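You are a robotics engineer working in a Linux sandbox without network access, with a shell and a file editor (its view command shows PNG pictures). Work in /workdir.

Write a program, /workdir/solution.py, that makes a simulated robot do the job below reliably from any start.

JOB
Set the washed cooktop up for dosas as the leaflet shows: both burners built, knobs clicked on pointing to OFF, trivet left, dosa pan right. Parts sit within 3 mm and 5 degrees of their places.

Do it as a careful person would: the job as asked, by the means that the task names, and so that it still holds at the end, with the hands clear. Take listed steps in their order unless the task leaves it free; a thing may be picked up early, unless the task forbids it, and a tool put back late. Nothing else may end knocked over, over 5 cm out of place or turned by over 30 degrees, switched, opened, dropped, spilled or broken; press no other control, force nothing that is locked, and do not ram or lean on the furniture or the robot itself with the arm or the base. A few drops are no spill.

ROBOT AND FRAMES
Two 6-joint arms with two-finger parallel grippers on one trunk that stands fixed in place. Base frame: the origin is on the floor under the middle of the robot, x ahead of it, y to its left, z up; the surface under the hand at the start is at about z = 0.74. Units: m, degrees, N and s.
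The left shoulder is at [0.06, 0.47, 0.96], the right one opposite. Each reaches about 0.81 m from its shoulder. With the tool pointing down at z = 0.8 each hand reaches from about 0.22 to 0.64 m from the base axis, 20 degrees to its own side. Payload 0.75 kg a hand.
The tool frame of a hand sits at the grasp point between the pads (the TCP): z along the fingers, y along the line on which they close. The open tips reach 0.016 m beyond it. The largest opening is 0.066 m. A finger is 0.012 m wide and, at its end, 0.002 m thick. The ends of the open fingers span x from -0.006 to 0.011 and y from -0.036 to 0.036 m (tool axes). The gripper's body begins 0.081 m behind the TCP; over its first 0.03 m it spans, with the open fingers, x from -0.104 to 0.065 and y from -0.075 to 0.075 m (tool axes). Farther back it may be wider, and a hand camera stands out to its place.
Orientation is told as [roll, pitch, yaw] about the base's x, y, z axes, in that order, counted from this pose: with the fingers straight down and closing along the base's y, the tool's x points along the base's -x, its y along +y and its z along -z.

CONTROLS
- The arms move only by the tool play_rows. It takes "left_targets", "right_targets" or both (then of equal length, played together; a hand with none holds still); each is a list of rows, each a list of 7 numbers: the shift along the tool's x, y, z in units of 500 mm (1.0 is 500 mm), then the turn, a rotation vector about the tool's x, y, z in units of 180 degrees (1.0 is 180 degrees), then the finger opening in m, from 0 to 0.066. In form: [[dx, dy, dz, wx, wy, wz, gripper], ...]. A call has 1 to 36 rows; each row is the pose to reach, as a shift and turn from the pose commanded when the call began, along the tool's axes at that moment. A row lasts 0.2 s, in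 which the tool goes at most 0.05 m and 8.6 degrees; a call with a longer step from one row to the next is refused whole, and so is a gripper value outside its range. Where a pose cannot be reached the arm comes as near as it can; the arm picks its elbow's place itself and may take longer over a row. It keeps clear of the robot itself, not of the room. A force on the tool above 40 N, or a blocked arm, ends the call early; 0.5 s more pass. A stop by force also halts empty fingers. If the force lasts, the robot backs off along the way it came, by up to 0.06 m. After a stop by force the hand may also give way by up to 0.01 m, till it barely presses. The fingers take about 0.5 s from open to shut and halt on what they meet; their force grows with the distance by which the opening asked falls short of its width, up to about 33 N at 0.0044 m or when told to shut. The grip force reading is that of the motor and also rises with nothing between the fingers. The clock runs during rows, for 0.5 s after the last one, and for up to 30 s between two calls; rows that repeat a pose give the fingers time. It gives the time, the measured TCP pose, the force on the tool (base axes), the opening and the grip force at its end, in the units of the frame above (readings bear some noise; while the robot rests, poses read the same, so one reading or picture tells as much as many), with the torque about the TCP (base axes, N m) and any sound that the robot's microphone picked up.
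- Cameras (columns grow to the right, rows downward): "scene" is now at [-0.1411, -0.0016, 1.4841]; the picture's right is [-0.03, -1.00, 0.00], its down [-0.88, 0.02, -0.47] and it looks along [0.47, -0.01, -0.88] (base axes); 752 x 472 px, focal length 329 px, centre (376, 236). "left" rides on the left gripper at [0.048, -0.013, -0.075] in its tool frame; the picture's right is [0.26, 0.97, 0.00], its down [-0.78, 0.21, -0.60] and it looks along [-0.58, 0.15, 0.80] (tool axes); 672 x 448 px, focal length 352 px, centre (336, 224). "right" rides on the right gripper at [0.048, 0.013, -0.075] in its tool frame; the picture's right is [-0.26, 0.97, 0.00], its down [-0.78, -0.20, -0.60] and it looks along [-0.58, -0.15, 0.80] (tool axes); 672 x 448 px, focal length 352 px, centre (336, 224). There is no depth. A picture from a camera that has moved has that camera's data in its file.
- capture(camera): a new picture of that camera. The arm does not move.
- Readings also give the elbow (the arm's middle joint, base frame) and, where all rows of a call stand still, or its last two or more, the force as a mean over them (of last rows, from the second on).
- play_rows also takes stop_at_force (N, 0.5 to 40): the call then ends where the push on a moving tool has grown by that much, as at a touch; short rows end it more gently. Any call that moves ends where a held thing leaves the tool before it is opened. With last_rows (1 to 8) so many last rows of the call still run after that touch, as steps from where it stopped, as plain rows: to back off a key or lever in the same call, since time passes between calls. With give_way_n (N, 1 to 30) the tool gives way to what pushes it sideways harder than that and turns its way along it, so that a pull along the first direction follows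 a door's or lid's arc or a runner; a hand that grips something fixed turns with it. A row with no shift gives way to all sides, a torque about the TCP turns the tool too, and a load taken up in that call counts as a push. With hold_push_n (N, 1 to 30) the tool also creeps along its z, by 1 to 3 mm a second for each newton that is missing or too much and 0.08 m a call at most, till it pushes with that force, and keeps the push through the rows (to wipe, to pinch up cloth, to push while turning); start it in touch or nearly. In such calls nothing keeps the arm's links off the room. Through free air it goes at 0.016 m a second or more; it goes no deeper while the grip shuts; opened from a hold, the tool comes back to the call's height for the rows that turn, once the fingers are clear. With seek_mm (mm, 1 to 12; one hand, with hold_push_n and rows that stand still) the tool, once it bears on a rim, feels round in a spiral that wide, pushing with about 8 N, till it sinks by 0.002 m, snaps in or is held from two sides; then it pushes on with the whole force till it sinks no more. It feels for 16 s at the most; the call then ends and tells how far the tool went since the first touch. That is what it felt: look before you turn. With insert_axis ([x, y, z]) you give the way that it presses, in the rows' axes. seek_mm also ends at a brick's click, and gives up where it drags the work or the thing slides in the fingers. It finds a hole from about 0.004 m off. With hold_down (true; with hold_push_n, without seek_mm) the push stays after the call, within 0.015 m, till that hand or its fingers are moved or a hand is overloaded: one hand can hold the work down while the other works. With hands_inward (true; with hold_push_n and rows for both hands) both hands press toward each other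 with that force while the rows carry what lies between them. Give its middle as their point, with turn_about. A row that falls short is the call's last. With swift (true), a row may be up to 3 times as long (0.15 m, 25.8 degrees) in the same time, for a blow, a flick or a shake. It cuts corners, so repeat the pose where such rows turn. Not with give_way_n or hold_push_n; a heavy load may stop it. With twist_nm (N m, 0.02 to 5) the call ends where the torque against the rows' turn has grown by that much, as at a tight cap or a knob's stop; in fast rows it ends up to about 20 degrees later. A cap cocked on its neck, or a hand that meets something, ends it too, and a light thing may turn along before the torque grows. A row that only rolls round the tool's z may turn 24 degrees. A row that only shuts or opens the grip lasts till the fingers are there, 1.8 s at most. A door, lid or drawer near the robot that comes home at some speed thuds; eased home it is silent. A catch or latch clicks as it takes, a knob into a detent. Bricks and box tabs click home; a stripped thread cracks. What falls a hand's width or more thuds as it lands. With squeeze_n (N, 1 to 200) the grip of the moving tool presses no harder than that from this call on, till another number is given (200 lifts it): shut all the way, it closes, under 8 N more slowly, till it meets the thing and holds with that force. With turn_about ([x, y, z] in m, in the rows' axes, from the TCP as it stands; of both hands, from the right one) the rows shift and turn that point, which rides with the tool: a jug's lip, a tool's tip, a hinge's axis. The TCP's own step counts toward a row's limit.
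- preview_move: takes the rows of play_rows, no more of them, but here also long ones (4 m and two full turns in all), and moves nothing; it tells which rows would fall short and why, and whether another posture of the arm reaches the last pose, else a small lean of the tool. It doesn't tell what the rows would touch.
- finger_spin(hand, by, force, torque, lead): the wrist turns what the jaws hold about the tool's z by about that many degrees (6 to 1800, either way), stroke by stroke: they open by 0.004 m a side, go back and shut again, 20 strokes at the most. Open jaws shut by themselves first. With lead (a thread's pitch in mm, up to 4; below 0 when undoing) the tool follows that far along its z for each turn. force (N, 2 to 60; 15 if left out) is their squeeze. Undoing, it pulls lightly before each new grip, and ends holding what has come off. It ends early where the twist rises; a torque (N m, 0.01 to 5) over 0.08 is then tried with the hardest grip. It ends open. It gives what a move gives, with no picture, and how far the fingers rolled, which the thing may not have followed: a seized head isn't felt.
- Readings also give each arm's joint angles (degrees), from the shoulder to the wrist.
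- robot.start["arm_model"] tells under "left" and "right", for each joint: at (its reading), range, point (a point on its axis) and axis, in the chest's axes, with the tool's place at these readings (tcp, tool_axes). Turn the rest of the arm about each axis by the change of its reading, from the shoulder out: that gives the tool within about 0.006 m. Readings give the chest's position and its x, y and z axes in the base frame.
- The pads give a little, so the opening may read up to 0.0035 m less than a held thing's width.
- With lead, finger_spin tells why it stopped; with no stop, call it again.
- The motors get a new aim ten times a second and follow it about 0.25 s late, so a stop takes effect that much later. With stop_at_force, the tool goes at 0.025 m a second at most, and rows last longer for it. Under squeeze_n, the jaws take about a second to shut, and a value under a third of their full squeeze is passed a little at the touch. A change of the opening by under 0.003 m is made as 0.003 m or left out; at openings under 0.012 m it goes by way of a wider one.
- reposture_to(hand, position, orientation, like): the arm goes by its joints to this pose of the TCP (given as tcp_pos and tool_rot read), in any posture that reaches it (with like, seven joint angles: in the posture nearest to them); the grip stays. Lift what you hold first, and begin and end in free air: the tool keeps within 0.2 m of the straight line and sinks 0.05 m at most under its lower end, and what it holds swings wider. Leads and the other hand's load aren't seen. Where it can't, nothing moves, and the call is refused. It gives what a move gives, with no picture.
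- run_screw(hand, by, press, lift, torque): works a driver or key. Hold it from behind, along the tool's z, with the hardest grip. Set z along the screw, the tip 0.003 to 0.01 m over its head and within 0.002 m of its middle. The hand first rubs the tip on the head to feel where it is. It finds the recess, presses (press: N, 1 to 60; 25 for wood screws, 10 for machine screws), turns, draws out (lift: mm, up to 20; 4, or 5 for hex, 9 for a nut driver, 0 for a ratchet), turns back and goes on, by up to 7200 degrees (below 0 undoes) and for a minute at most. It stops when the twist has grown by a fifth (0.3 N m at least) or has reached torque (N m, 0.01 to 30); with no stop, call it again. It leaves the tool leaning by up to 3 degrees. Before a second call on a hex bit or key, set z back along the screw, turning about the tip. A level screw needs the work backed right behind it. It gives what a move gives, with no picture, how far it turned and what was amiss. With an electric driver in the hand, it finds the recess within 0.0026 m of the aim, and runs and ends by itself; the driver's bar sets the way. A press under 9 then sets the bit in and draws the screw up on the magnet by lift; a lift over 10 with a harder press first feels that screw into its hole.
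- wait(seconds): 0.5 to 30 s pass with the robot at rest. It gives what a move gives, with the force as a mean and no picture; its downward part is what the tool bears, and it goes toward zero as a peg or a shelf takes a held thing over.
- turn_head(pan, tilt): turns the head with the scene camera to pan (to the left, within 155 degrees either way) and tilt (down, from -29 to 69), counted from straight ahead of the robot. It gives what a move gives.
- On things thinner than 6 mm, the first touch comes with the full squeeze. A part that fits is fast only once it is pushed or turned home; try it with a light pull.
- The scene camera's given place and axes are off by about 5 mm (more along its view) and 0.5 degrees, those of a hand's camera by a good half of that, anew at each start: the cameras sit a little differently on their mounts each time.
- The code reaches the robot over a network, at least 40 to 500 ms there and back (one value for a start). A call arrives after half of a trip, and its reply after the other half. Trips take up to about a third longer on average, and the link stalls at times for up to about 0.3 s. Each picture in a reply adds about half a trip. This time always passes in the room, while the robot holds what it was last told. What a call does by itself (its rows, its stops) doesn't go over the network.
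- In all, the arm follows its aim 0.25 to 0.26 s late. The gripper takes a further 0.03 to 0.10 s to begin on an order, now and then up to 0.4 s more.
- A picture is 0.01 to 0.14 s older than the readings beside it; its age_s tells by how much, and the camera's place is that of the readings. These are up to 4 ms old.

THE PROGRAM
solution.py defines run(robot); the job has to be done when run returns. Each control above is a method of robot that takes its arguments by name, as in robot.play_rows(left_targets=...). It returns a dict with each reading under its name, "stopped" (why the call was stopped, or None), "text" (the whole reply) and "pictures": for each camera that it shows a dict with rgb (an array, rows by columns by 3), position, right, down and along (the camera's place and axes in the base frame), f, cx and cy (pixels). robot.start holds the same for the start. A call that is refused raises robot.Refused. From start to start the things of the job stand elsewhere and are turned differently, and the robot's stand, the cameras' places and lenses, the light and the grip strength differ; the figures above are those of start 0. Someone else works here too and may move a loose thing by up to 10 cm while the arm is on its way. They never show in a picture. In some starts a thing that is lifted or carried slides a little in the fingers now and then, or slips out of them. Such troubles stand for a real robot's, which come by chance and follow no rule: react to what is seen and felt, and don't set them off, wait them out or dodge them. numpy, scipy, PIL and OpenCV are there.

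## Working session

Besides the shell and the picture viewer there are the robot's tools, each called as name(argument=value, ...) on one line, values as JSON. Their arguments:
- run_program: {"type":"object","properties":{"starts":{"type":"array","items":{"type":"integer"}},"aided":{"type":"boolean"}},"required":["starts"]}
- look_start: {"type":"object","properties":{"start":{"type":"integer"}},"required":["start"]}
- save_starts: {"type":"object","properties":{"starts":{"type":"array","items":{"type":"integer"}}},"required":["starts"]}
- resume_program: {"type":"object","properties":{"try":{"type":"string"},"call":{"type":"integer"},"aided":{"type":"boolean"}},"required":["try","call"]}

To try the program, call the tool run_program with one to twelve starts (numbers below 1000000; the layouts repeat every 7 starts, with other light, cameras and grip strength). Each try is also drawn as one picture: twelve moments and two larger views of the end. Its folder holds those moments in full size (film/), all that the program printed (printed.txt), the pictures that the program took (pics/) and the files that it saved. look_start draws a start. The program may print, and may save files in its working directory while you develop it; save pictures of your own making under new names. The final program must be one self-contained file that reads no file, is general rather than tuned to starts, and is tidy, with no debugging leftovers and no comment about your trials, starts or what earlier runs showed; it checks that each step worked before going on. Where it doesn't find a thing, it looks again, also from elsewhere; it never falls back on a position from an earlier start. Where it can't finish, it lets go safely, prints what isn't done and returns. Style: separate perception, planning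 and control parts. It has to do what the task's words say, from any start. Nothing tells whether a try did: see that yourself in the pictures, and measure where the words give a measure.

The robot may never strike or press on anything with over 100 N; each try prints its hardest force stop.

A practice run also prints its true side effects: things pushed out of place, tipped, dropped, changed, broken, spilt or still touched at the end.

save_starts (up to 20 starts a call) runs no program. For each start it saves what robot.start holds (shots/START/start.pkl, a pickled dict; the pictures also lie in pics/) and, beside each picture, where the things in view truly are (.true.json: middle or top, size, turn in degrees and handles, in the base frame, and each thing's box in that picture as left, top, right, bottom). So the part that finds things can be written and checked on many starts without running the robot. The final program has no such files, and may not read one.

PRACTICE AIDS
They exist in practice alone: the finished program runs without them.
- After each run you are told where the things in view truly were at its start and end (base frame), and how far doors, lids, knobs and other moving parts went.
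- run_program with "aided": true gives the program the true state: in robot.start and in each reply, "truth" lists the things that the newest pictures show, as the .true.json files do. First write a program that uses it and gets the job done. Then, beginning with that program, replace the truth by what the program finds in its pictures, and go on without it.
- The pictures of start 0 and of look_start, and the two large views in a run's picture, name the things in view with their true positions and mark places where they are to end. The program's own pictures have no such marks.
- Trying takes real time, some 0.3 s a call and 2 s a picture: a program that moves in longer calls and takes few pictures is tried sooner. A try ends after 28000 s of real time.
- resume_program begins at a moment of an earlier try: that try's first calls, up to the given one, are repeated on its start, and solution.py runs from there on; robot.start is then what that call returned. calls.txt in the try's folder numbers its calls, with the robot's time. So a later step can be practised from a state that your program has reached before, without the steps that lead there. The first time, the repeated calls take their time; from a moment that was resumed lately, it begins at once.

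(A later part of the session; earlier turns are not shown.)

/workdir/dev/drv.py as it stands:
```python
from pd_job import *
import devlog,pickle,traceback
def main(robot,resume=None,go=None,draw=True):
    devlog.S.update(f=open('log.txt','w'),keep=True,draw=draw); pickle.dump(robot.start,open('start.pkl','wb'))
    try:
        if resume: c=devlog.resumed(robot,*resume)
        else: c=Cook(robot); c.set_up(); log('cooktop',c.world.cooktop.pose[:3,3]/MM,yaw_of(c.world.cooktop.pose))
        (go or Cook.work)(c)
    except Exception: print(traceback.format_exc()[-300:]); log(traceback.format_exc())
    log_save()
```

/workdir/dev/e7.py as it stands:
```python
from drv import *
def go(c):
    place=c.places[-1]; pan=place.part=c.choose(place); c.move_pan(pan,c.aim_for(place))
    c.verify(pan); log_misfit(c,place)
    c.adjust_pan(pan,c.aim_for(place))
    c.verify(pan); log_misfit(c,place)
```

View /workdir/tmp/a.png

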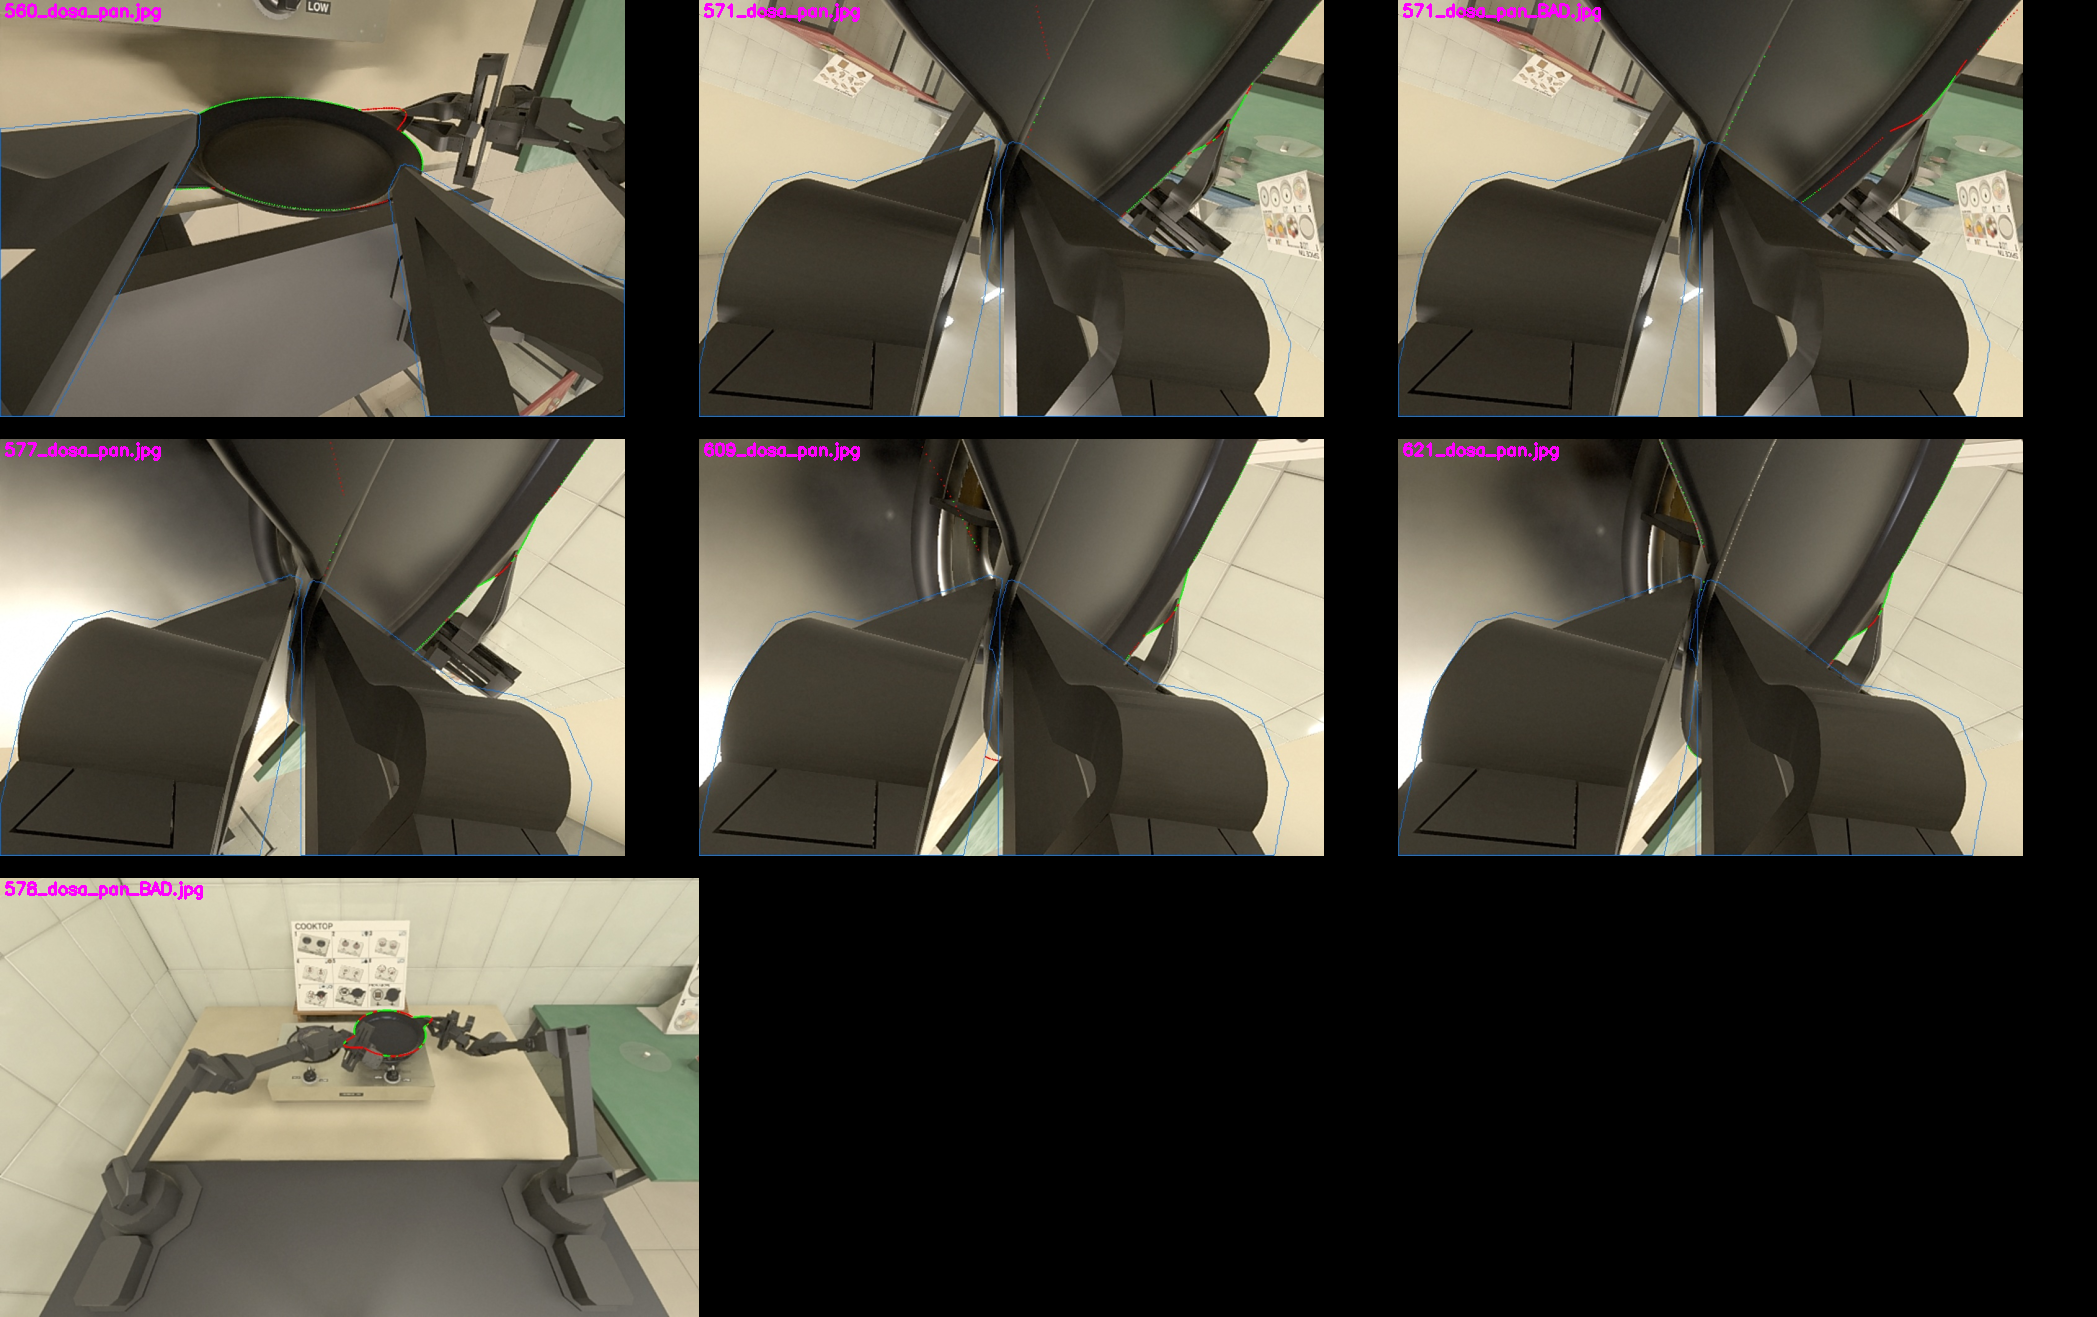

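```bash
cd /workdir/dev; wc -l p*.py drv.py e7.py; cat pc_pan.py
```

```text
   118 p0_geometry.py
   354 p1_edges.py
    59 p2_gripper.py
    62 p3_kinematics.py
   189 p4_shapes.py
   223 p5_world.py
   103 p6_search.py
   175 p7_paths.py
   195 p8_grips.py
   136 p8b_pan.py
   184 p9_arm.py
   155 pa_looks.py
   266 pb_hands.py
   229 pc_pan.py
   138 pd_job.py
    10 drv.py
     6 e7.py
  2602 total
from pb_hands import *  #dev

# ======================================================================================
# Control 4: moving the pan.
# ======================================================================================

PAN_SHARES = {"left": 8.9, "right": 6.1}  # N, of its weight


def borne_pose(holds):
    """Where the pan is by the arms that hold it: their grips fix a line in it, their turns the roll about that."""
    inner, outer = (np.array([apply(tool, FINGERTIP) for tool in tools])
                    for tools in (holds.values(), [arm.tool for arm in holds]))
    axes = Rotation.from_matrix([(arm.tool @ inverse(hold))[:3, :3] for arm, hold in holds.items()]).mean().as_matrix()
    axes = turn(np.cross(unit(axes @ (inner[1] - inner[0])), unit(outer[1] - outer[0]))) @ axes
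    return pose(outer.mean(0) - axes @ inner.mean(0), axes)


class PanHandler(Handler):
    def expect_pan(self, pan, where, shift_mm=6, turn_deg=3):
        self.world.put(pan, where, spread(shift_mm, turn_deg))

    def choose_ear(self, pan, yaw):
        """Both ears look alike: counts the one that lies nearer to this yaw as the pan's x."""
        if abs(wrap(yaw_of(pan.pose) - yaw)) > 90:
            self.world.put(pan, pan.pose @ flat_pose(0, 0, 0, 180), leeway(pan.shape, (1, 1, 1), 0.5, 1))

    def drag(self, arm, pan, grip, path):
        """Leads the pan over the table by its rim. Where it is seen to lag, the hand aims farther."""
        self.approach(arm, pan, grip)
        self.reach_in(arm, pan.pose @ grip.holding)
        arm.set_opening(0, rows=4, squeeze_n=FULL_SQUEEZE)
        log("rim gap", arm.gap / MM)  #dev
        self.check_hold(arm, grip)
        hold, goal = inverse(pan.pose) @ arm.tool, path[-1]
        path = [pan.pose, *path[1:]]
        for _ in range(3):
            arm.follow([leg_through(arm.hand, [arm.tool] + [step @ hold for step in path[1:]])], 1.5 * SLOW, free=False)
            self.check_hold(arm, grip)
            end = arm.tool @ inverse(hold)
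            self.world.put(pan, flat_pose(*end[:2, 3], pan.pose[2, 3], yaw_of(end)), leeway(pan.shape, (8, 8, 1), 0.5, 5))
            seen = self.spot(self.snap(arm), pan)
            log("wanted", goal[:3, 3] / MM, yaw_of(goal), "got", pan.pose[:3, 3] / MM, yaw_of(pan.pose), seen); log_truth(self, pan, "dragged")  #dev
            lag = (goal - pan.pose)[:3, 3] * [1, 1, 0]
            if not seen or norm(lag) < 7 * MM or not at_launch(self.world, goal):
                break
            path = sliding(end, shifted(path[-1], lag))
        arm.relax()
        self.world.loosen(pan, leeway(pan.shape, (3, 3, 0.1), 0.1, 3))
        arm.set_opening(grip.opening)
        arm.glide(backed(arm.tool, NEAR), CARRY)
        self.verify(pan)

    def fetch(self, arm, pan):
        """Drags the pan to the mouth of the lane."""
        for _ in range(6):
            self.choose_ear(pan, LAUNCH_YAW)
            log("pan at", pan.pose[:3, 3] / MM, yaw_of(pan.pose)); log_truth(self, pan, "fetch")  #dev
            if at_launch(self.world, pan.pose):
                return
            plan = plan_drag(self.world, pan)
            if plan is None:
                break
            self.drag(arm, pan, *plan)
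        raise Setback("the pan can't be brought within reach of both hands")

    def lead_ear(self, arm, steps):
        for load, stage in groupby(steps, key=lambda step: step[0]):
            arm.load = load
            tools = [tool for _, tool in stage]
            arm.follow([leg_through(arm.hand, [arm.tool, *tools])], SLOW, free=False)
            log("reared", arm.gap / MM, (arm.tool - tools[-1])[:3, 3] / MM, difference(tools[-1], arm.tool)[3:] / DEG, self.link.readings[arm.name + "_contact_force"])  #dev
            self.check_pinches(arm)

    def pinch_ear(self, arm, pan, grip):
        self.approach(arm, pan, grip)
        arm.glide(pan.pose @ grip.taking[0], SLOW, free=False)
        log("at ear", difference(pan.pose @ grip.taking[0], arm.tool) / U6)  #dev
        arm.set_opening(0, rows=6, squeeze_n=FULL_SQUEEZE)
        log("ear gap", arm.gap / MM)  #dev
        self.check_pinches(arm)

    def pinch_rim(self, arm, pan):
        """Pinches the rim of the pan that the other hand holds, after a look from where its outline shows well."""
        def stance(back):
            return backed(pan.pose @ RIM_GRIP.holding, back)

        arm.opening = OPEN
        if lean_of(pan.pose) > 30:
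            for tool in viewpoints(arm.hand, Relief(self.world), pan.pose[:3, 3], 0.36, 55, -150)[:20:7]:
                self.take_route(arm, tool)
                if self.spot(self.get_bearings(arm), pan):
                    break
            else:
                raise Setback("the pan is not where it should stand")
            log_truth(self, pan, "vantage")  #dev
        self.take_route(arm, stance(FAR if lean_of(pan.pose) > 30 else NEAR))
        arm.opening = RIM_GRIP.opening
        arm.glide(stance(NEAR), SLOW)
        self.spot(self.snap(arm), pan)
        log_truth(self, pan, "join")  #dev
        arm.glide(stance(0.025), SLOW)
        arm.settle(stance(0.025), FINGERTIP, tolerance=1.5 * MM)
        arm.glide(stance(0), SLOW, free=False)
        log("at rim", difference(stance(0), arm.tool) / U6)  #dev
        arm.set_opening(0, rows=4, squeeze_n=FULL_SQUEEZE)
        log("rim gap", arm.gap / MM)  #dev
        self.check_hold(arm, RIM_GRIP)

    def stand_up(self, pan):
        """Stands the pan in the lane, with both hands on it. If that fails, it is laid down again where it was."""
        left, right = self.arms
        self.pinch_ear(right, pan, WEDGED_PINCH)
        steps = plan_rearing(self.world, pan)
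        try:
            self.lead_ear(right, steps[1:])
            self.expect_pan(pan, right.tool @ inverse(EAR_PINCH.holding), 7, 5)
            self.link.capture("scene"); log_truth(self, pan, "reared"); checkpoint(self)  #dev
            for tries_left in (2, 1, 0):
                try:
                    return self.pinch_rim(left, pan)
                except Setback as setback:
                    log("SETBACK in join", setback)  #dev
                    if left.opening == 0:
                        left.set_opening(RIM_GRIP.opening)
                    left.glide(backed(left.tool, NEAR), SLOW)
                    self.world.loosen(pan, spread(5, 3))
                    if not tries_left:
                        raise
        except Setback:
            self.miss(pan)
            if right.gap > 2 * MM:
                self.lead_ear(right, steps[nearest([tool for _, tool in steps], right.tool)::-1])
            raise

    def check_pinches(self, *arms):
        if min(arm.gap for arm in arms) < 2 * MM:
            raise Setback("the pan is not between the fingers")

    def take_weight(self, *shares):
        for share in shares:
            for arm in self.arms:
                arm.load = share * PAN_SHARES[arm.name]
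            follow({arm: [np.array([arm.joints] * 2)] for arm in self.arms}, CREEP, free=False)

    def bear(self, pan, path, pace, free=True):
        """Moves the pan through these poses with both hands; after a stop it goes on from where it is."""
        holds = {arm: inverse(pan.pose) @ arm.tool for arm in self.arms}
        for tries_left in range(4, -1, -1):
            try:
                follow({arm: [leg_through(arm.hand, [arm.tool] + [step @ hold for step in path])]
                        for arm, hold in holds.items()}, pace, free=free)
                break
            except Setback:
                self.check_pinches(*self.arms)
                path = path[nearest(path, borne_pose(holds)):]
                if not tries_left:
                    raise
        for arm, hold in holds.items(): log("  borne", arm.name, arm.gap / MM, (arm.tool - path[-1] @ hold)[:3, 3] / MM, difference(path[-1] @ hold, arm.tool)[3:] / DEG, self.link.readings[arm.name + "_contact_force"], arm.bias)  #dev
        self.check_pinches(*self.arms)
        turned = norm(difference(pan.pose, path[-1])[3:]) / DEG
        self.expect_pan(pan, borne_pose(holds), 1 + turned / 40, (1.5 + turned / 25, 0.7, 0.7))
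        self.watch(pan)

    def watch(self, pan):
        """Looks at the pan in the hands, through the left camera and from the head."""
        log_truth(self, pan, "by hands")  #dev
        self.spot(self.snap(self.arms[0]), pan)
        log_truth(self, pan, "by left")  #dev
        if lean_of(pan.pose) < 30:
            view = self.world.view(self.link.capture("scene"), self.world.head)
            self.world.observe(view, self.world.cooktop)
            self.world.observe(view, pan)
            log_truth(self, pan, "by scene")  #dev

    def set_down(self, pan, goal):
        """Brings the pan true just over its goal and lowers it, until it is seen to sit there; then lets go."""
        def miss(height):
            found = difference(shifted(goal, height * UP), pan.pose)
            log("miss", height / MM, found / U6)  #dev
            return found

        for _ in range(3):
            for _ in range(5):
                self.bear(pan, [shifted(goal, 6 * MM * UP)], CREEP)
                off = miss(6 * MM)
                if norm(off[:2]) < 1.2 * MM and abs(off[2]) < 3 * MM and norm(off[3:]) < 1.5 * DEG:
                    break
            for depth in (1.5 * MM, 3 * MM, 4 * MM):
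                self.bear(pan, [shifted(goal, -depth * UP)], CREEP, free=False)
                if miss(0)[2] < 1.5 * MM and lean_of(pan.pose) < 1:
                    break
            if norm(miss(0)[:2]) < 1.6 * MM:
                break
        for arm in self.arms:
            arm.bias = np.zeros(6)
        self.take_weight(0.5, 0)
        self.link.capture("scene"); log_truth(self, pan, "rest")  #dev
        for arm, grip in zip(self.arms, (RIM_GRIP, EAR_PINCH)):
            arm.opening = grip.opening
        play({arm: [arm.aim] * 3 for arm in self.arms})
        self.world.put(pan, flat_pose(*pan.pose[:2, 3], goal[2, 3], yaw_of(pan.pose)), leeway(pan.shape, (3, 3, 0.6), 0.6, 3))
        for arm in self.arms:
            arm.glide(backed(arm.tool, NEAR), SLOW)

    def move_pan(self, pan, goal):
        self.fetch(self.arms[1], pan)
        checkpoint(self)  #dev
        self.stand_up(pan)
        checkpoint(self)  #dev
        self.take_weight(0.35, 0.7, 1)
        for path in plan_carry(pan, goal):
            self.bear(pan, path, 0.7 * SLOW)
        checkpoint(self)  #dev
        self.set_down(pan, goal)

    def adjust_pan(self, pan, goal):
        """Takes the pan up from its support again, to correct it by what it was seen to be off from above."""
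        left, right = self.arms
        self.choose_ear(pan, yaw_of(goal))
        correction = goal @ inverse(pan.pose)
        self.pinch_ear(right, pan, EAR_PINCH)
        self.pinch_rim(left, pan)
        self.world.loosen(pan, leeway(pan.shape, (2, 2, 0.5), 0.5, 1))
        self.watch(pan)
        goal = flat_pose(*(correction @ pan.pose)[:2, 3], goal[2, 3], yaw_of(correction @ pan.pose))
        self.take_weight(0.5, 1)
        self.bear(pan, [shifted(pan.pose, 8 * MM * UP)], CREEP)
        self.set_down(pan, goal)
```

```bash
cd /workdir/dev; cat pd_job.py drv.py e7.py
```

```text
from pc_pan import *  #dev

# ======================================================================================
# The job.
# ======================================================================================


@dataclass(eq=False)
class Place:
    """Where the leaflet wants a part: on which side (1 is left), and its pose in the cooktop's frame."""
    kind: type
    side: int
    x: float
    z: float
    yaw: float
    part: Thing = None

    @property
    def seat(self):
        return flat_pose(self.x, self.side * Cooktop.BURNER_Y, self.z, self.yaw)

    @property
    def name(self):
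        return ("left " if self.side > 0 else "right ") + self.kind.name


def leaflet():
    """The places in the leaflet's order."""
    steps = ((Cup, (1, -1), 0, -0.0699, 0), (Tray, (1, -1), 0, -0.0109, 0), (Crown, (1, -1), 0, -0.004, 0),
             (Knob, (1, -1), Cooktop.DIAL_X, 0.004, 0), (Support, (-1, 1), 0, 0.001, 45),
             (Trivet, (1,), 0, 0.0283, -90), (Pan, (-1,), 0, 0.0318, -65))
    return [Place(kind, side, x, z, yaw) for kind, sides, x, z, yaw in steps for side in sides]


class Cook(PanHandler):
    TRIES = 10
    STOPOVER_X = -0.148

    def __init__(self, robot):
        self.places = leaflet()
        super().__init__(robot, [place.kind() for place in sorted(self.places, key=lambda place: -place.kind().radius)])

    def misfit(self, place):
        """How far the part is from its place, as a share of what the job allows."""
        miss, period = inverse(self.world.cooktop.pose @ place.seat) @ place.part.pose, place.kind.period
        yaw = wrap(yaw_of(miss), period) if period else 0
        return max(norm(miss[:3, 3]) / (3 * MM), lean_of(miss) / 5, abs(yaw) / 5)

    def choose(self, place):
        """The free part of the right kind that lies farthest to the place's side."""
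        free = [part for part in self.world.parts if type(part.shape) is place.kind and part not in self.seated]
        if any(part.pose is None for part in free):
            self.survey()
        free = [part for part in free if part.pose is not None]
        if not free:
            raise Setback(f"no {place.kind.name} is to be found")
        near = [part for part in free if norm((part.pose - self.world.cooktop.pose @ place.seat)[:2, 3]) < 0.03]
        return near[0] if near else max(free, key=lambda part: place.side * part.pose[1, 3])

    def aim_for(self, place):
        """The place's pose. A support has to go down round its tray, so it meets that halfway."""
        goal = self.world.cooktop.pose @ place.seat
        if place.kind is Support:
            tray = next(other.part for other in self.places if other.kind is Tray and other.side == place.side)
            return shifted(goal, (tray.pose - goal)[:3, 3] * [0.5, 0.5, 0])
        return goal

    def bring(self, place):
        """Makes one move that brings the part to its place, or nearer to it."""
        part, cooktop = place.part, self.world.cooktop.pose
        period, goal = part.shape.period, self.aim_for(place)
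        stopovers = [cooktop @ flat_pose(self.STOPOVER_X, 0, 0, yaw) for yaw in range(0, period or 1, max(15, period // 12))]
        in_place = self.misfit(place) < 2.7 and place.kind not in (Cup, Crown)
        move = plan_adjustment(self.world, part, goal) if in_place else plan_move(self.world, part, goal, stopovers)
        if move is None:
            raise Setback(f"no grip on the {part.shape.name} is in reach")
        arm, seat = self.arm_of(move.hand), inverse(cooktop) @ move.goal
        log("=====", place.name, arm.name, "adjust" if in_place else "", "tilt", 180 - lean_of(move.grip.taking[0]), 180 - lean_of(move.grip.leaving[0]), "w", move.grip.width / MM, "cost", move.cost, "goal", seat[:3, 3] / MM, yaw_of(seat))  #dev
        if in_place:
            (self.centre if place.kind is Tray else self.adjust)(arm, part, seat, move.grip)
        else:
            self.take(arm, part, move.grip)
            self.deliver(arm, part, seat, move.grip)

    def deliver(self, arm, part, seat, grip):
        """Puts the held part on its seat, trying again while the hand still has it."""
        for _ in range(3):
            try:
                return self.put(arm, part, seat, grip)
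            except Setback as setback:
                log("SETBACK in put", setback, arm.gap / MM)  #dev
                if part.holder is None:
                    raise
                self.link.call("wait", seconds=0.5)
                if not self.holds(arm, grip):
                    if norm((arm.tool @ part.pose - self.world.cooktop.pose @ seat)[:3, 3]) > 0.03:
                        raise
                    return self.let_go(arm, part, seat, grip)
                arm.load = WEIGHT[type(part.shape)]
                arm.glide(shifted(arm.tool, 0.02 * UP), SLOW)
                self.world.loosen(part, slack(part.pose, 2, 4))
        raise Setback(f"the {part.shape.name} doesn't go onto its place")

    def fill(self, place):
        """Works on a place until its part is seen to sit there; tells whether it does."""
        corrections = 4 if place.kind in (Cup, Crown) else 0
        for _ in range(self.TRIES):
            try:
                place.part = self.choose(place)
                if self.misfit(place) < 4:
                    self.verify(place.part)
                    log_misfit(self, place)  #dev
                    if self.misfit(place) < min(0.65 + 0.06 * corrections, 0.88) and (
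                            place.kind is not Knob or place.part in self.clicked):
                        self.seated.add(place.part)
                        return True
                    corrections += 1
                self.bring(place)
            except Setback as setback:
                log("SETBACK", setback)  #dev
                for arm in self.arms:
                    self.back_off(arm)
        return False

    def set_up(self):
        self.find_cooktop()
        for arm in self.arms:
            self.calibrate(arm)
        self.survey()

    def work(self):
        for place in self.places:
            checkpoint(self)  #dev
            if place.kind is Pan: return  #dev
            if place.part not in self.seated and not self.fill(place):
                break
        for arm in self.arms:
            self.park(arm)
from pd_job import *
import devlog,pickle,traceback
def main(robot,resume=None,go=None,draw=True):
    devlog.S.update(f=open('log.txt','w'),keep=True,draw=draw); pickle.dump(robot.start,open('start.pkl','wb'))
    try:
        if resume: c=devlog.resumed(robot,*resume)
        else: c=Cook(robot); c.set_up(); log('cooktop',c.world.cooktop.pose[:3,3]/MM,yaw_of(c.world.cooktop.pose))
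        (go or Cook.work)(c)
    except Exception: print(traceback.format_exc()[-300:]); log(traceback.format_exc())
    log_save()
from drv import *
def go(c):
    place=c.places[-1]; pan=place.part=c.choose(place); c.move_pan(pan,c.aim_for(place))
    c.verify(pan); log_misfit(c,place)
    c.adjust_pan(pan,c.aim_for(place))
    c.verify(pan); log_misfit(c,place)
```

```bash
cd /workdir/dev; cat pb_hands.py pa_looks.py
```

```text
from pa_looks import *  #dev

# ======================================================================================
# Control 3: taking a part and putting it down with one hand.
# ======================================================================================

HOVER = {Cup: 0.037, Tray: 0.012, Crown: 0.015, Knob: 0.016, Support: 0.014, Trivet: 0.012}
WEIGHT = {Cup: 1.0, Tray: 0.5, Crown: 1.0, Knob: 0.2, Support: 2.3, Trivet: 1.5}
USUAL_PLAY, PLAY = ((1.5, 1.5, 2), (3, 4, 4)), {Tray: ((1.5, 0.5, 1.2), (1.2, 3, 3))}  # of a part in a grip
LIGHT_SQUEEZE, FULL_SQUEEZE = 16, 200
ROCKING_PUSH, KNOB_PUSHES = 9, (16, 23, 28, 33)


class Handler(Crew):
    def confirm(self, arm, part, either_way=False):
        """Makes sure that the part lies where it was thought to and, if asked, the same way round."""
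        view, shape = self.snap(arm), part.shape
        if not self.spot(view, part):
            self.miss(part)
            raise Setback(f"the {shape.name} is not where it was")
        if either_way and shape.period and type(shape) is not Pan:
            found = sight(view, shape, part.pose, self.world.mask_for(view, part))
            if abs(wrap(yaw_of(found.pose) - yaw_of(part.pose), shape.period)) > 10:
                self.world.put(part, found.pose, leeway(shape, (4, 4, 1), 0.5, 4))
                self.spot(view, part)
                raise Setback(f"the {shape.name} is turned another way")

    def approach(self, arm, part, grip):
        """Comes to a stop just short of the grip, looking at the part on the way."""
        def stance(back):
            return backed(part.pose @ grip.taking[0], back)

        relief = Relief(self.world, [part])
        backs = [back for back in (FAR, 0.08) if joint_margin(arm.hand.joints_for(stance(back))) > 0
                 and all(room(relief, stance(share * back), OPEN) > 0.005 for share in (1, 0.7))]
        arm.opening = OPEN if backs else grip.opening
        for back in backs[:1]:
            self.travel(arm, stance(back))
            self.confirm(arm, part, either_way=True)
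            arm.opening = grip.opening
            arm.glide(stance(NEAR), CARRY)
        if not backs:
            self.travel(arm, stance(NEAR))
        self.confirm(arm, part, either_way=not backs)
        if np.isinf(stance_cost(arm.hand, Relief(self.world, [part]), part.pose @ grip.taking, grip.opening)):
            raise Setback("there is no room for the grip")
        arm.settle(stance(NEAR), FINGERTIP, tolerance=1.5 * MM)

    def reach_in(self, arm, tool):
        arm.glide(shifted(tool, -1.5 * MM * UP), SLOW, free=False)
        log("at grip", difference(tool, arm.tool) / U6, "dz", (arm.tool - tool)[2, 3] / MM)  #dev
        if difference(tool, arm.tool)[2] < -4.5 * MM:
            raise Setback("the fingers have met something")

    def holds(self, arm, grip):
        return arm.opening == 0 and abs(arm.gap - grip.width) < min(6 * MM, 0.5 * grip.width)

    def check_hold(self, arm, grip):
        if not self.holds(arm, grip):
            raise Setback("the grip doesn't hold")

    def rock(self, arm, part, grip):
        """Grips lightly with the fingertips pressed on the table, and rocks through the grip's poses."""
        self.reach_in(arm, part.pose @ grip.taking[0])
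        arm.load = -ROCKING_PUSH
        arm.glide(shifted(part.pose @ grip.taking[0], -2 * MM * UP), CREEP, free=False)
        arm.set_opening(0, rows=6, squeeze_n=LIGHT_SQUEEZE)
        log("rock from", difference(part.pose @ grip.taking[0], arm.tool) / U6, arm.gap / MM)  #dev
        self.check_hold(arm, grip)
        start = shifted(arm.tool, -MM * UP) @ inverse(grip.taking[0])
        arm.follow([leg_through(arm.hand, start @ grip.taking)], 1.5 * CREEP, free=False)
        log("rocked", difference(part.pose @ grip.taking[-1], arm.tool) / U6, arm.gap / MM)  #dev

    def take(self, arm, part, grip):
        world = self.world
        self.approach(arm, part, grip)
        log_truth(self, part, "before")  #dev
        if len(grip.taking) > 1:
            self.rock(arm, part, grip)
            held = inverse(grip.holding)
        else:
            self.reach_in(arm, part.pose @ grip.holding)
            held = inverse(arm.tool) @ part.pose
        arm.set_opening(0, rows=4, squeeze_n=FULL_SQUEEZE)
        log("gap", arm.gap / MM, self.link.readings[arm.name + "_gripper_force"])  #dev
        self.check_hold(arm, grip)
        aside = way_out(Relief(world, [part]), part.shape, part.pose)
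        world.put(part, held, slack(held, *PLAY.get(type(part.shape), USUAL_PLAY)), arm.hand)
        arm.load = WEIGHT[type(part.shape)]
        log("aside", aside / MM)  #dev
        steps = [0 * UP, EASE, aside + 2 * MM * UP, aside + 0.028 * UP]
        arm.follow([leg_through(arm.hand, [shifted(arm.tool, step) for step in steps])], SLOW)
        self.check_hold(arm, grip)
        self.spot(self.snap(arm), part)
        log("gap", arm.gap / MM, "in hand", difference(inverse(grip.holding), part.pose) / U6, self.link.readings[arm.name + "_contact_force"])  #dev
        log_truth(self, part, "lifted")  #dev

    def look(self, arm, part):
        return self.spot(self.get_bearings(arm), part)

    def put(self, arm, part, seat, grip):
        """Brings the held part to a seat (in the cooktop's frame) and lets go of it."""
        world, kind = self.world, type(part.shape)
        touching = seat @ grip.leaving[0] @ inverse(grip.holding)

        def stance(height):
            return shifted(world.cooktop.pose @ touching, height * UP) @ inverse(part.pose)

        self.travel(arm, stance(HOVER[kind] + 0.02), carried=part, pace=CARRY)
        world.loosen(part, slack(part.pose, (1, 0.3, 0.7), (0.7, 3, 1)))
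        self.look(arm, part)
        log("gap", arm.gap / MM, "in hand", difference(inverse(grip.holding), part.pose) / U6, self.link.readings[arm.name + "_contact_force"])  #dev
        arm.glide(stance(HOVER[kind]), SLOW)
        world.loosen(part, slack(part.pose, 0.3, 0.3))
        self.look(arm, part)
        self.check_hold(arm, grip)
        log_truth(self, part, "hover")  #dev
        if kind is Knob and abs(seat[0, 3] - Cooktop.DIAL_X) < MM:
            self.thread(arm, part, stance)
            self.click(arm, part, KNOB_PUSHES if grip.width < 0.02 else ())
        elif kind in (Support, Trivet):
            self.lay(arm, part, stance(0))
        else:
            self.land(arm, part, stance, grip)
        self.snap(arm); log_truth(self, part, "down")  #dev
        self.let_go(arm, part, seat, grip)

    def land(self, arm, part, stance, grip):
        kind = type(part.shape)
        arm.settle(stance(HOVER[kind]), part.pose[:3, 3])
        landing = stance(-2 * MM) @ inverse(grip.leaving[0]) @ grip.leaving
        arm.follow([leg_through(arm.hand, [arm.tool, *landing])], SLOW if kind is Cup else CREEP, free=False)
        log("down", (arm.tool @ part.pose - landing[-1] @ part.pose)[:3, 3] / MM - 2 * UP, difference(landing[-1], arm.tool)[3:] / DEG, self.link.readings[arm.name + "_contact_force"])  #dev
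        if (arm.tool @ part.pose - landing[-1] @ part.pose)[2, 3] > 9 * MM:
            raise Setback(f"the {part.shape.name} doesn't go down")
        arm.relax()

    def lay(self, arm, part, tool):
        """Holds the part true just over its seat, so that it settles straight down when the fingers open."""
        target = shifted(tool, 2.5 * MM * UP)
        arm.glide(target, CREEP, free=False)
        arm.settle(target, part.pose[:3, 3], tolerance=0.7 * MM, height_tolerance=2 * MM, tries=6)
        log("laid", (arm.tool @ part.pose - tool @ part.pose)[:3, 3] / MM, difference(tool, arm.tool)[3:] / DEG)  #dev

    def thread(self, arm, knob, stance):
        """Lowers a knob over its spindle, feeling round for it if need be, and turns it true."""
        def on_spindle():
            log("thread", (arm.tool @ knob.pose - stance(0) @ knob.pose)[:3, 3] / MM, yaw_of(arm.tool @ inverse(stance(0))), self.link.readings[arm.name + "_contact_force"])  #dev
            return (arm.tool @ knob.pose - stance(0) @ knob.pose)[2, 3] < 6.5 * MM

        arm.settle(stance(HOVER[Knob]), knob.pose[:3, 3], tolerance=0.6 * MM)
        self.link.sounds = ""
        arm.glide(stance(7 * MM), CREEP, free=False)
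        arm.load = -4
        arm.glide(stance(2 * MM), CREEP, free=False)
        if not on_spindle():
            play({arm: [arm.aim] * 2}, hold_push_n=9, seek_mm=5, insert_axis=(-arm.aim[2, :3]).tolist())
        if not on_spindle():
            raise Setback("the knob doesn't go onto its spindle")
        self.world.loosen(knob, slack(knob.pose, 0.7, 2))
        self.look(arm, knob)
        self.turn_true(arm, knob, stance(0) @ knob.pose)
        on_spindle()  #dev

    def turn_true(self, arm, knob, goal):
        """Turns a knob about its spindle until it points as the goal does."""
        for _ in range(3):
            where = arm.tool @ knob.pose
            angle = wrap(yaw_of(goal) - yaw_of(where))
            log("turn true", angle, self.link.readings[arm.name + "_wrist_torque"])  #dev
            if abs(angle) < 1:
                return
            arm.glide(hinge(where[:3, 3], rot_z(angle)) @ arm.tool, CREEP, free=False)

    def click(self, arm, knob, pushes=KNOB_PUSHES):
        """Pushes a knob down, harder each time, until it is heard to snap on."""
        tool = arm.tool
        for push in pushes:
            if "snap" in self.link.sounds or "click" in self.link.sounds:
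                break
            arm.load = -push
            arm.glide(shifted(tool, -MM * UP), CREEP, free=False)
            self.link.call("wait", seconds=0.5)
            log("press", push, (arm.tool - tool)[:3, 3] / MM, self.link.readings[arm.name + "_contact_force"], self.link.sounds)  #dev
        if "snap" in self.link.sounds or "click" in self.link.sounds:
            self.clicked.add(knob)
        arm.relax()

    def let_go(self, arm, part, seat, grip):
        self.expect_at(part, seat)
        arm.set_opening(grip.opening, rows=4, squeeze_n=FULL_SQUEEZE)
        arm.load = 0.0
        arm.glide(backed(arm.tool, NEAR), SLOW)

    def expect_at(self, part, seat):
        self.world.put(part, self.world.cooktop.pose @ seat, leeway(part.shape, (3, 3, 0.6), 0.6, 3))

    def adjust(self, arm, part, seat, grip):
        """Corrects a part by what it was seen to be off from above. The slanting view from the grip is less true,
        so it only tells how far the part has been moved since."""
        world, kind = self.world, type(part.shape)
        correction = world.cooktop.pose @ seat @ inverse(part.pose)
        self.approach(arm, part, grip)
        self.reach_in(arm, part.pose @ grip.holding)
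        world.loosen(part, leeway(part.shape, 2, 1, 1))
        self.spot(self.snap(arm), part)
        goal, held = correction @ part.pose, inverse(arm.tool) @ part.pose
        log_truth(self, part, "before")  #dev
        arm.set_opening(0, rows=4, squeeze_n=FULL_SQUEEZE)
        self.check_hold(arm, grip)
        world.put(part, held, slack(held, *USUAL_PLAY), arm.hand)
        if kind is not Knob:
            arm.load = WEIGHT[kind]
            arm.glide(shifted(arm.tool, 5 * MM * UP), CREEP, free=False)
        self.spot(self.snap(arm), part)
        log("gap", arm.gap / MM, "moved in hand", difference(held, part.pose) / U6); log_truth(self, part, "lifted")  #dev
        if kind is Knob:
            self.link.sounds = ""
            self.turn_true(arm, part, goal)
            self.click(arm, part, () if part in self.clicked else KNOB_PUSHES)
        else:
            self.lay(arm, part, goal @ inverse(part.pose))
        self.snap(arm); log_truth(self, part, "down")  #dev
        self.let_go(arm, part, seat, grip)

    def centre(self, arm, tray, seat, grip):
        """Pushes a tray to the middle of its well, backward and then forward, with the open fingers in its hole."""
        off = (inverse(self.world.cooktop.pose) @ tray.pose - seat)[:3, 3] * [1, 1, 0]
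        aimed = shifted(seat, -0.25 * off)

        def stance(shift=0):
            return self.world.cooktop.pose @ aimed @ shifted(grip.holding, shift)

        arm.opening = OPEN
        self.travel(arm, backed(stance(), NEAR))
        self.get_bearings(arm)
        arm.settle(backed(stance(), NEAR), FINGERTIP)
        self.reach_in(arm, stance())
        ahead = unit((grip.taking[1] - grip.taking[0])[:3, 3])
        for way, spare in ((-ahead, 0), (ahead, MM)):
            for share in (0.7, 0.9, 1, 1):
                here = inverse(self.world.cooktop.pose @ aimed) @ arm.tool
                gone, stroke = (here - grip.holding)[:3, 3], centring_stroke(here, way) - spare
                if stroke > 0.8 * MM:
                    level = shifted(here, -gone[2] / 2 * UP)
                    arm.glide(stance((gone @ way + share * (centring_stroke(level, way) - spare)) * way + gone[2] / 2 * UP), CREEP)
                here = inverse(self.world.cooktop.pose @ aimed) @ arm.tool; log("stroke", way @ ahead, "spare", centring_stroke(here, way) / MM, "along", (here - grip.holding)[:3, 3] @ ahead / MM, "aside", (here - grip.holding)[:3, 3] @ np.cross(UP, ahead) / MM, "z", (here - grip.holding)[2, 3] / MM)  #dev
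            self.snap(arm); log_truth(self, tray, "stroke"); log("ahead", ahead, "seat", (self.world.cooktop.pose @ seat)[:3, 3] / MM)  #dev
        arm.glide(stance(), CREEP)
        arm.glide(backed(stance(), NEAR), SLOW)
        self.expect_at(tray, seat)

    def back_off(self, arm):
        """Opens the hand, after lowering what it still holds onto whatever is under it, and draws it back."""
        for part in self.world.parts:
            if part.holder is arm.hand:
                if arm.gap > 2 * MM:
                    drop = Relief(self.world).above(apply(arm.tool @ part.pose, part.shape.skin), 0).min()
                    arm.glide(shifted(arm.tool, -max(drop, 0) * UP), SLOW, free=False)
                part.pose = arm.tool @ part.pose
                self.miss(part)
        arm.load, arm.bias = 0.0, np.zeros(6)
        if arm.opening == 0:
            arm.set_opening(arm.gap + 0.012, squeeze_n=FULL_SQUEEZE)
        if Relief(self.world).above(apply(arm.tool, FINGERTIP), 0.02) < 0.02:
            arm.glide(backed(arm.tool, 0.03), SLOW)
from p9_arm import *  #dev

# ======================================================================================
# Control 2: looking.
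# ======================================================================================


class Crew:
    """Both arms and the cameras, working on one picture of the world."""
    HEAD_TILT = 52
    # Poses over the cooktop for calibrating a hand: x, y toward its own side, z, tilt, spin.
    CALIBRATION = ((-0.13, 0.165, 0.10, 5, -100), (-0.13, 0.165, 0.10, 5, -15), (-0.15, 0.0, 0.12, 25, 0),
                   (-0.13, 0.165, 0.10, 5, 75), (-0.12, 0.02, 0.13, 32, 155), (-0.02, 0.135, 0.13, 35, 155))
    SURVEY = ((0.3, 0), (0.3, -0.24), (0.3, 0.24), (0.32, -0.48), (0.32, 0.48), (0.63, 0.42), (0.63, -0.42),
              (0.25, 0.1), (0.25, -0.1), (0.55, 0.1), (0.55, -0.2), (0.45, -0.62), (0.45, 0.6))

    def __init__(self, robot, shapes):
        self.link = Link(robot)
        self.world = World(robot.start, shapes)
        self.arms = [Arm(self.link, hand) for hand in self.world.hands.values()]
        self.seated, self.clicked, self.last_seen = set(), set(), {}

    def arm_of(self, hand):
        return next(arm for arm in self.arms if arm.hand is hand)

    def rest_pose(self, arm):
        return pose((0.28, 0.52 * arm.hand.side, 1.08), tool_facing(0, 0, 0))

    def travel(self, arm, target, carried=None, without=(), pace=FAST):
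        for other in self.arms:
            if other is not arm:
                self.park(other)
        self.take_route(arm, target, carried, without, pace)

    def take_route(self, arm, target, carried=None, without=(), pace=FAST):
        legs = route(arm.hand, Relief(self.world, without), arm.tool, target, carried)
        if legs is None:
            raise Setback("there is no clear way")
        arm.follow(legs, pace)

    def park(self, arm):
        if norm(arm.tool[:3, 3] - self.rest_pose(arm)[:3, 3]) > 0.06:
            self.take_route(arm, self.rest_pose(arm))

    def snap(self, arm):
        return self.world.view(self.link.capture(arm.name), arm.hand, arm.gap)

    def overview(self):
        for arm in self.arms:
            self.park(arm)
        return self.world.view(self.link.capture("scene"), self.world.head)

    def find_cooktop(self):
        for arm in self.arms:
            arm.reposture(self.rest_pose(arm))
        for tilt in (self.HEAD_TILT, self.HEAD_TILT - 8, self.HEAD_TILT + 8):
            self.link.call("turn_head", pan=0, tilt=tilt)
            view = self.world.view(self.link.capture("scene"), self.world.head)
            self.world.put(self.world.cooktop, flat_pose(0.61, -0.03, 0.835), spread((40, 40, 3), (0.05, 0.05, 3)))
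            if self.world.observe(view, self.world.cooktop):
                return view
        raise Setback("the cooktop is not in sight")

    def calibrate(self, arm):
        """Finds the camera's seat and the joints' offsets from several looks at the cooktop."""
        hand, pictures = arm.hand, []
        for x, y, z, tilt, spin in self.CALIBRATION:
            point = apply(self.world.cooktop.pose, (x, y * hand.side, z))
            tool = pose(point, tool_facing(heading_to(hand, point), tilt, spin * hand.side))
            if joint_margin(hand.joints_for(tool)) > 0:
                self.travel(arm, tool)
                pictures.append(self.link.capture(arm.name))
        if len(pictures) < 3 or not hand.find_mount(pictures, arm.gap):
            raise Setback("a hand camera can't be calibrated")
        world = self.world
        pictures.sort(key=lambda picture: -world.match(world.view(picture, hand, arm.gap), world.cooktop))
        fits = [world.observe(world.view(picture, hand, arm.gap), world.cooktop, 1.3) for picture in pictures]
        log("calibrated", arm.name, hand.errors[:8], self.world.cooktop.pose[:3, 3] / MM)  #dev
        if sum(fit is not None for fit in fits) < 3:
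            raise Setback("an arm can't be calibrated")

    def get_bearings(self, arm):
        """A new view, with the cooktop and the burners' cups taken in."""
        view = self.snap(arm)
        self.world.observe(view, self.world.cooktop)
        for part in self.seated:
            if type(part.shape) in (Cup, Crown) and self.world.share_in_sight(view, part) > 0.5:
                self.world.observe(view, part)
        return view

    def inspect(self, point, distance=0.32, elevation=80, heading=None):
        """A view of a point through the hand camera that gets there best."""
        relief = Relief(self.world)
        arms = sorted(self.arms, key=lambda arm: norm(arm.hand.linkage.shoulder - point))
        for arm, farther in product(arms, (0, 0.05, 0.1)):
            for tool in viewpoints(arm.hand, relief, point, distance + farther, elevation, heading)[:3]:
                if route(arm.hand, relief, arm.tool, tool) is not None:
                    arm.opening = OPEN
                    self.travel(arm, tool)
                    return self.get_bearings(arm)
        raise Setback("a place can't be looked at")

    def spot(self, view, part):
        """Finds a part where it is expected, or close by."""
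        if self.world.observe(view, part):
            return True
        wider = slack(part.pose, (6, 2, 5), 7) if part.holder else leeway(part.shape, (9, 9, 1), 1, 7)
        self.world.loosen(part, wider)
        if self.world.observe(view, part, strictness=1.1):
            return True
        self.world.loosen(part, -wider)
        return False

    def verify(self, part):
        """Looks down on a part that has been let go. If it isn't there, it may have come to rest askew."""
        top = apply(part.pose, part.shape.height * UP)
        views = []
        for distance, elevation in ((0.14 + part.shape.radius, 90), (0.3, 70)):
            views.append(self.inspect(top, distance, elevation))
            if self.world.observe(views[-1], part):
                return
        self.world.loosen(part, leeway(part.shape, (10, 10, 5), 6, 10))
        if not all([self.world.observe(view, part) for view in views]):
            self.miss(part)
            raise Setback(f"the {part.shape.name} is not where it was put")

    def review(self, view):
        """Follows the loose parts that lie in plain sight; those that aren't there count as missing."""
        for part in self.world.parts:
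            if part.pose is not None and part.holder is None and part not in self.seated:
                if self.world.share_in_sight(view, part) > 0.7 and not self.spot(view, part):
                    self.miss(part)

    def miss(self, part):
        log("MISSING", part.shape.name, part.pose[:3, 3] / MM)  #dev
        self.last_seen[part], part.pose, part.holder = part.pose[:3, 3], None, None

    def missing(self):
        return [part for part in self.world.parts if part.pose is None]

    def survey(self):
        """Looks for missing parts: where they were last seen, from the head, and then all over the table."""
        for part, point in list(self.last_seen.items()):
            for heading in (None, 90, -90):
                if part.pose is None:
                    point = np.r_[point[:2], floors(self.world, point[None])]
                    discover(self.world, self.inspect(point, elevation=80 if heading is None else 65, heading=heading), point)
        self.last_seen.clear()
        if self.missing():
            discover(self.world, self.overview())
        for x, y in self.SURVEY:
            if self.missing():
                view = self.inspect(np.array([x, y, self.world.table_height]))
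                self.review(view)
                discover(self.world, view)
```

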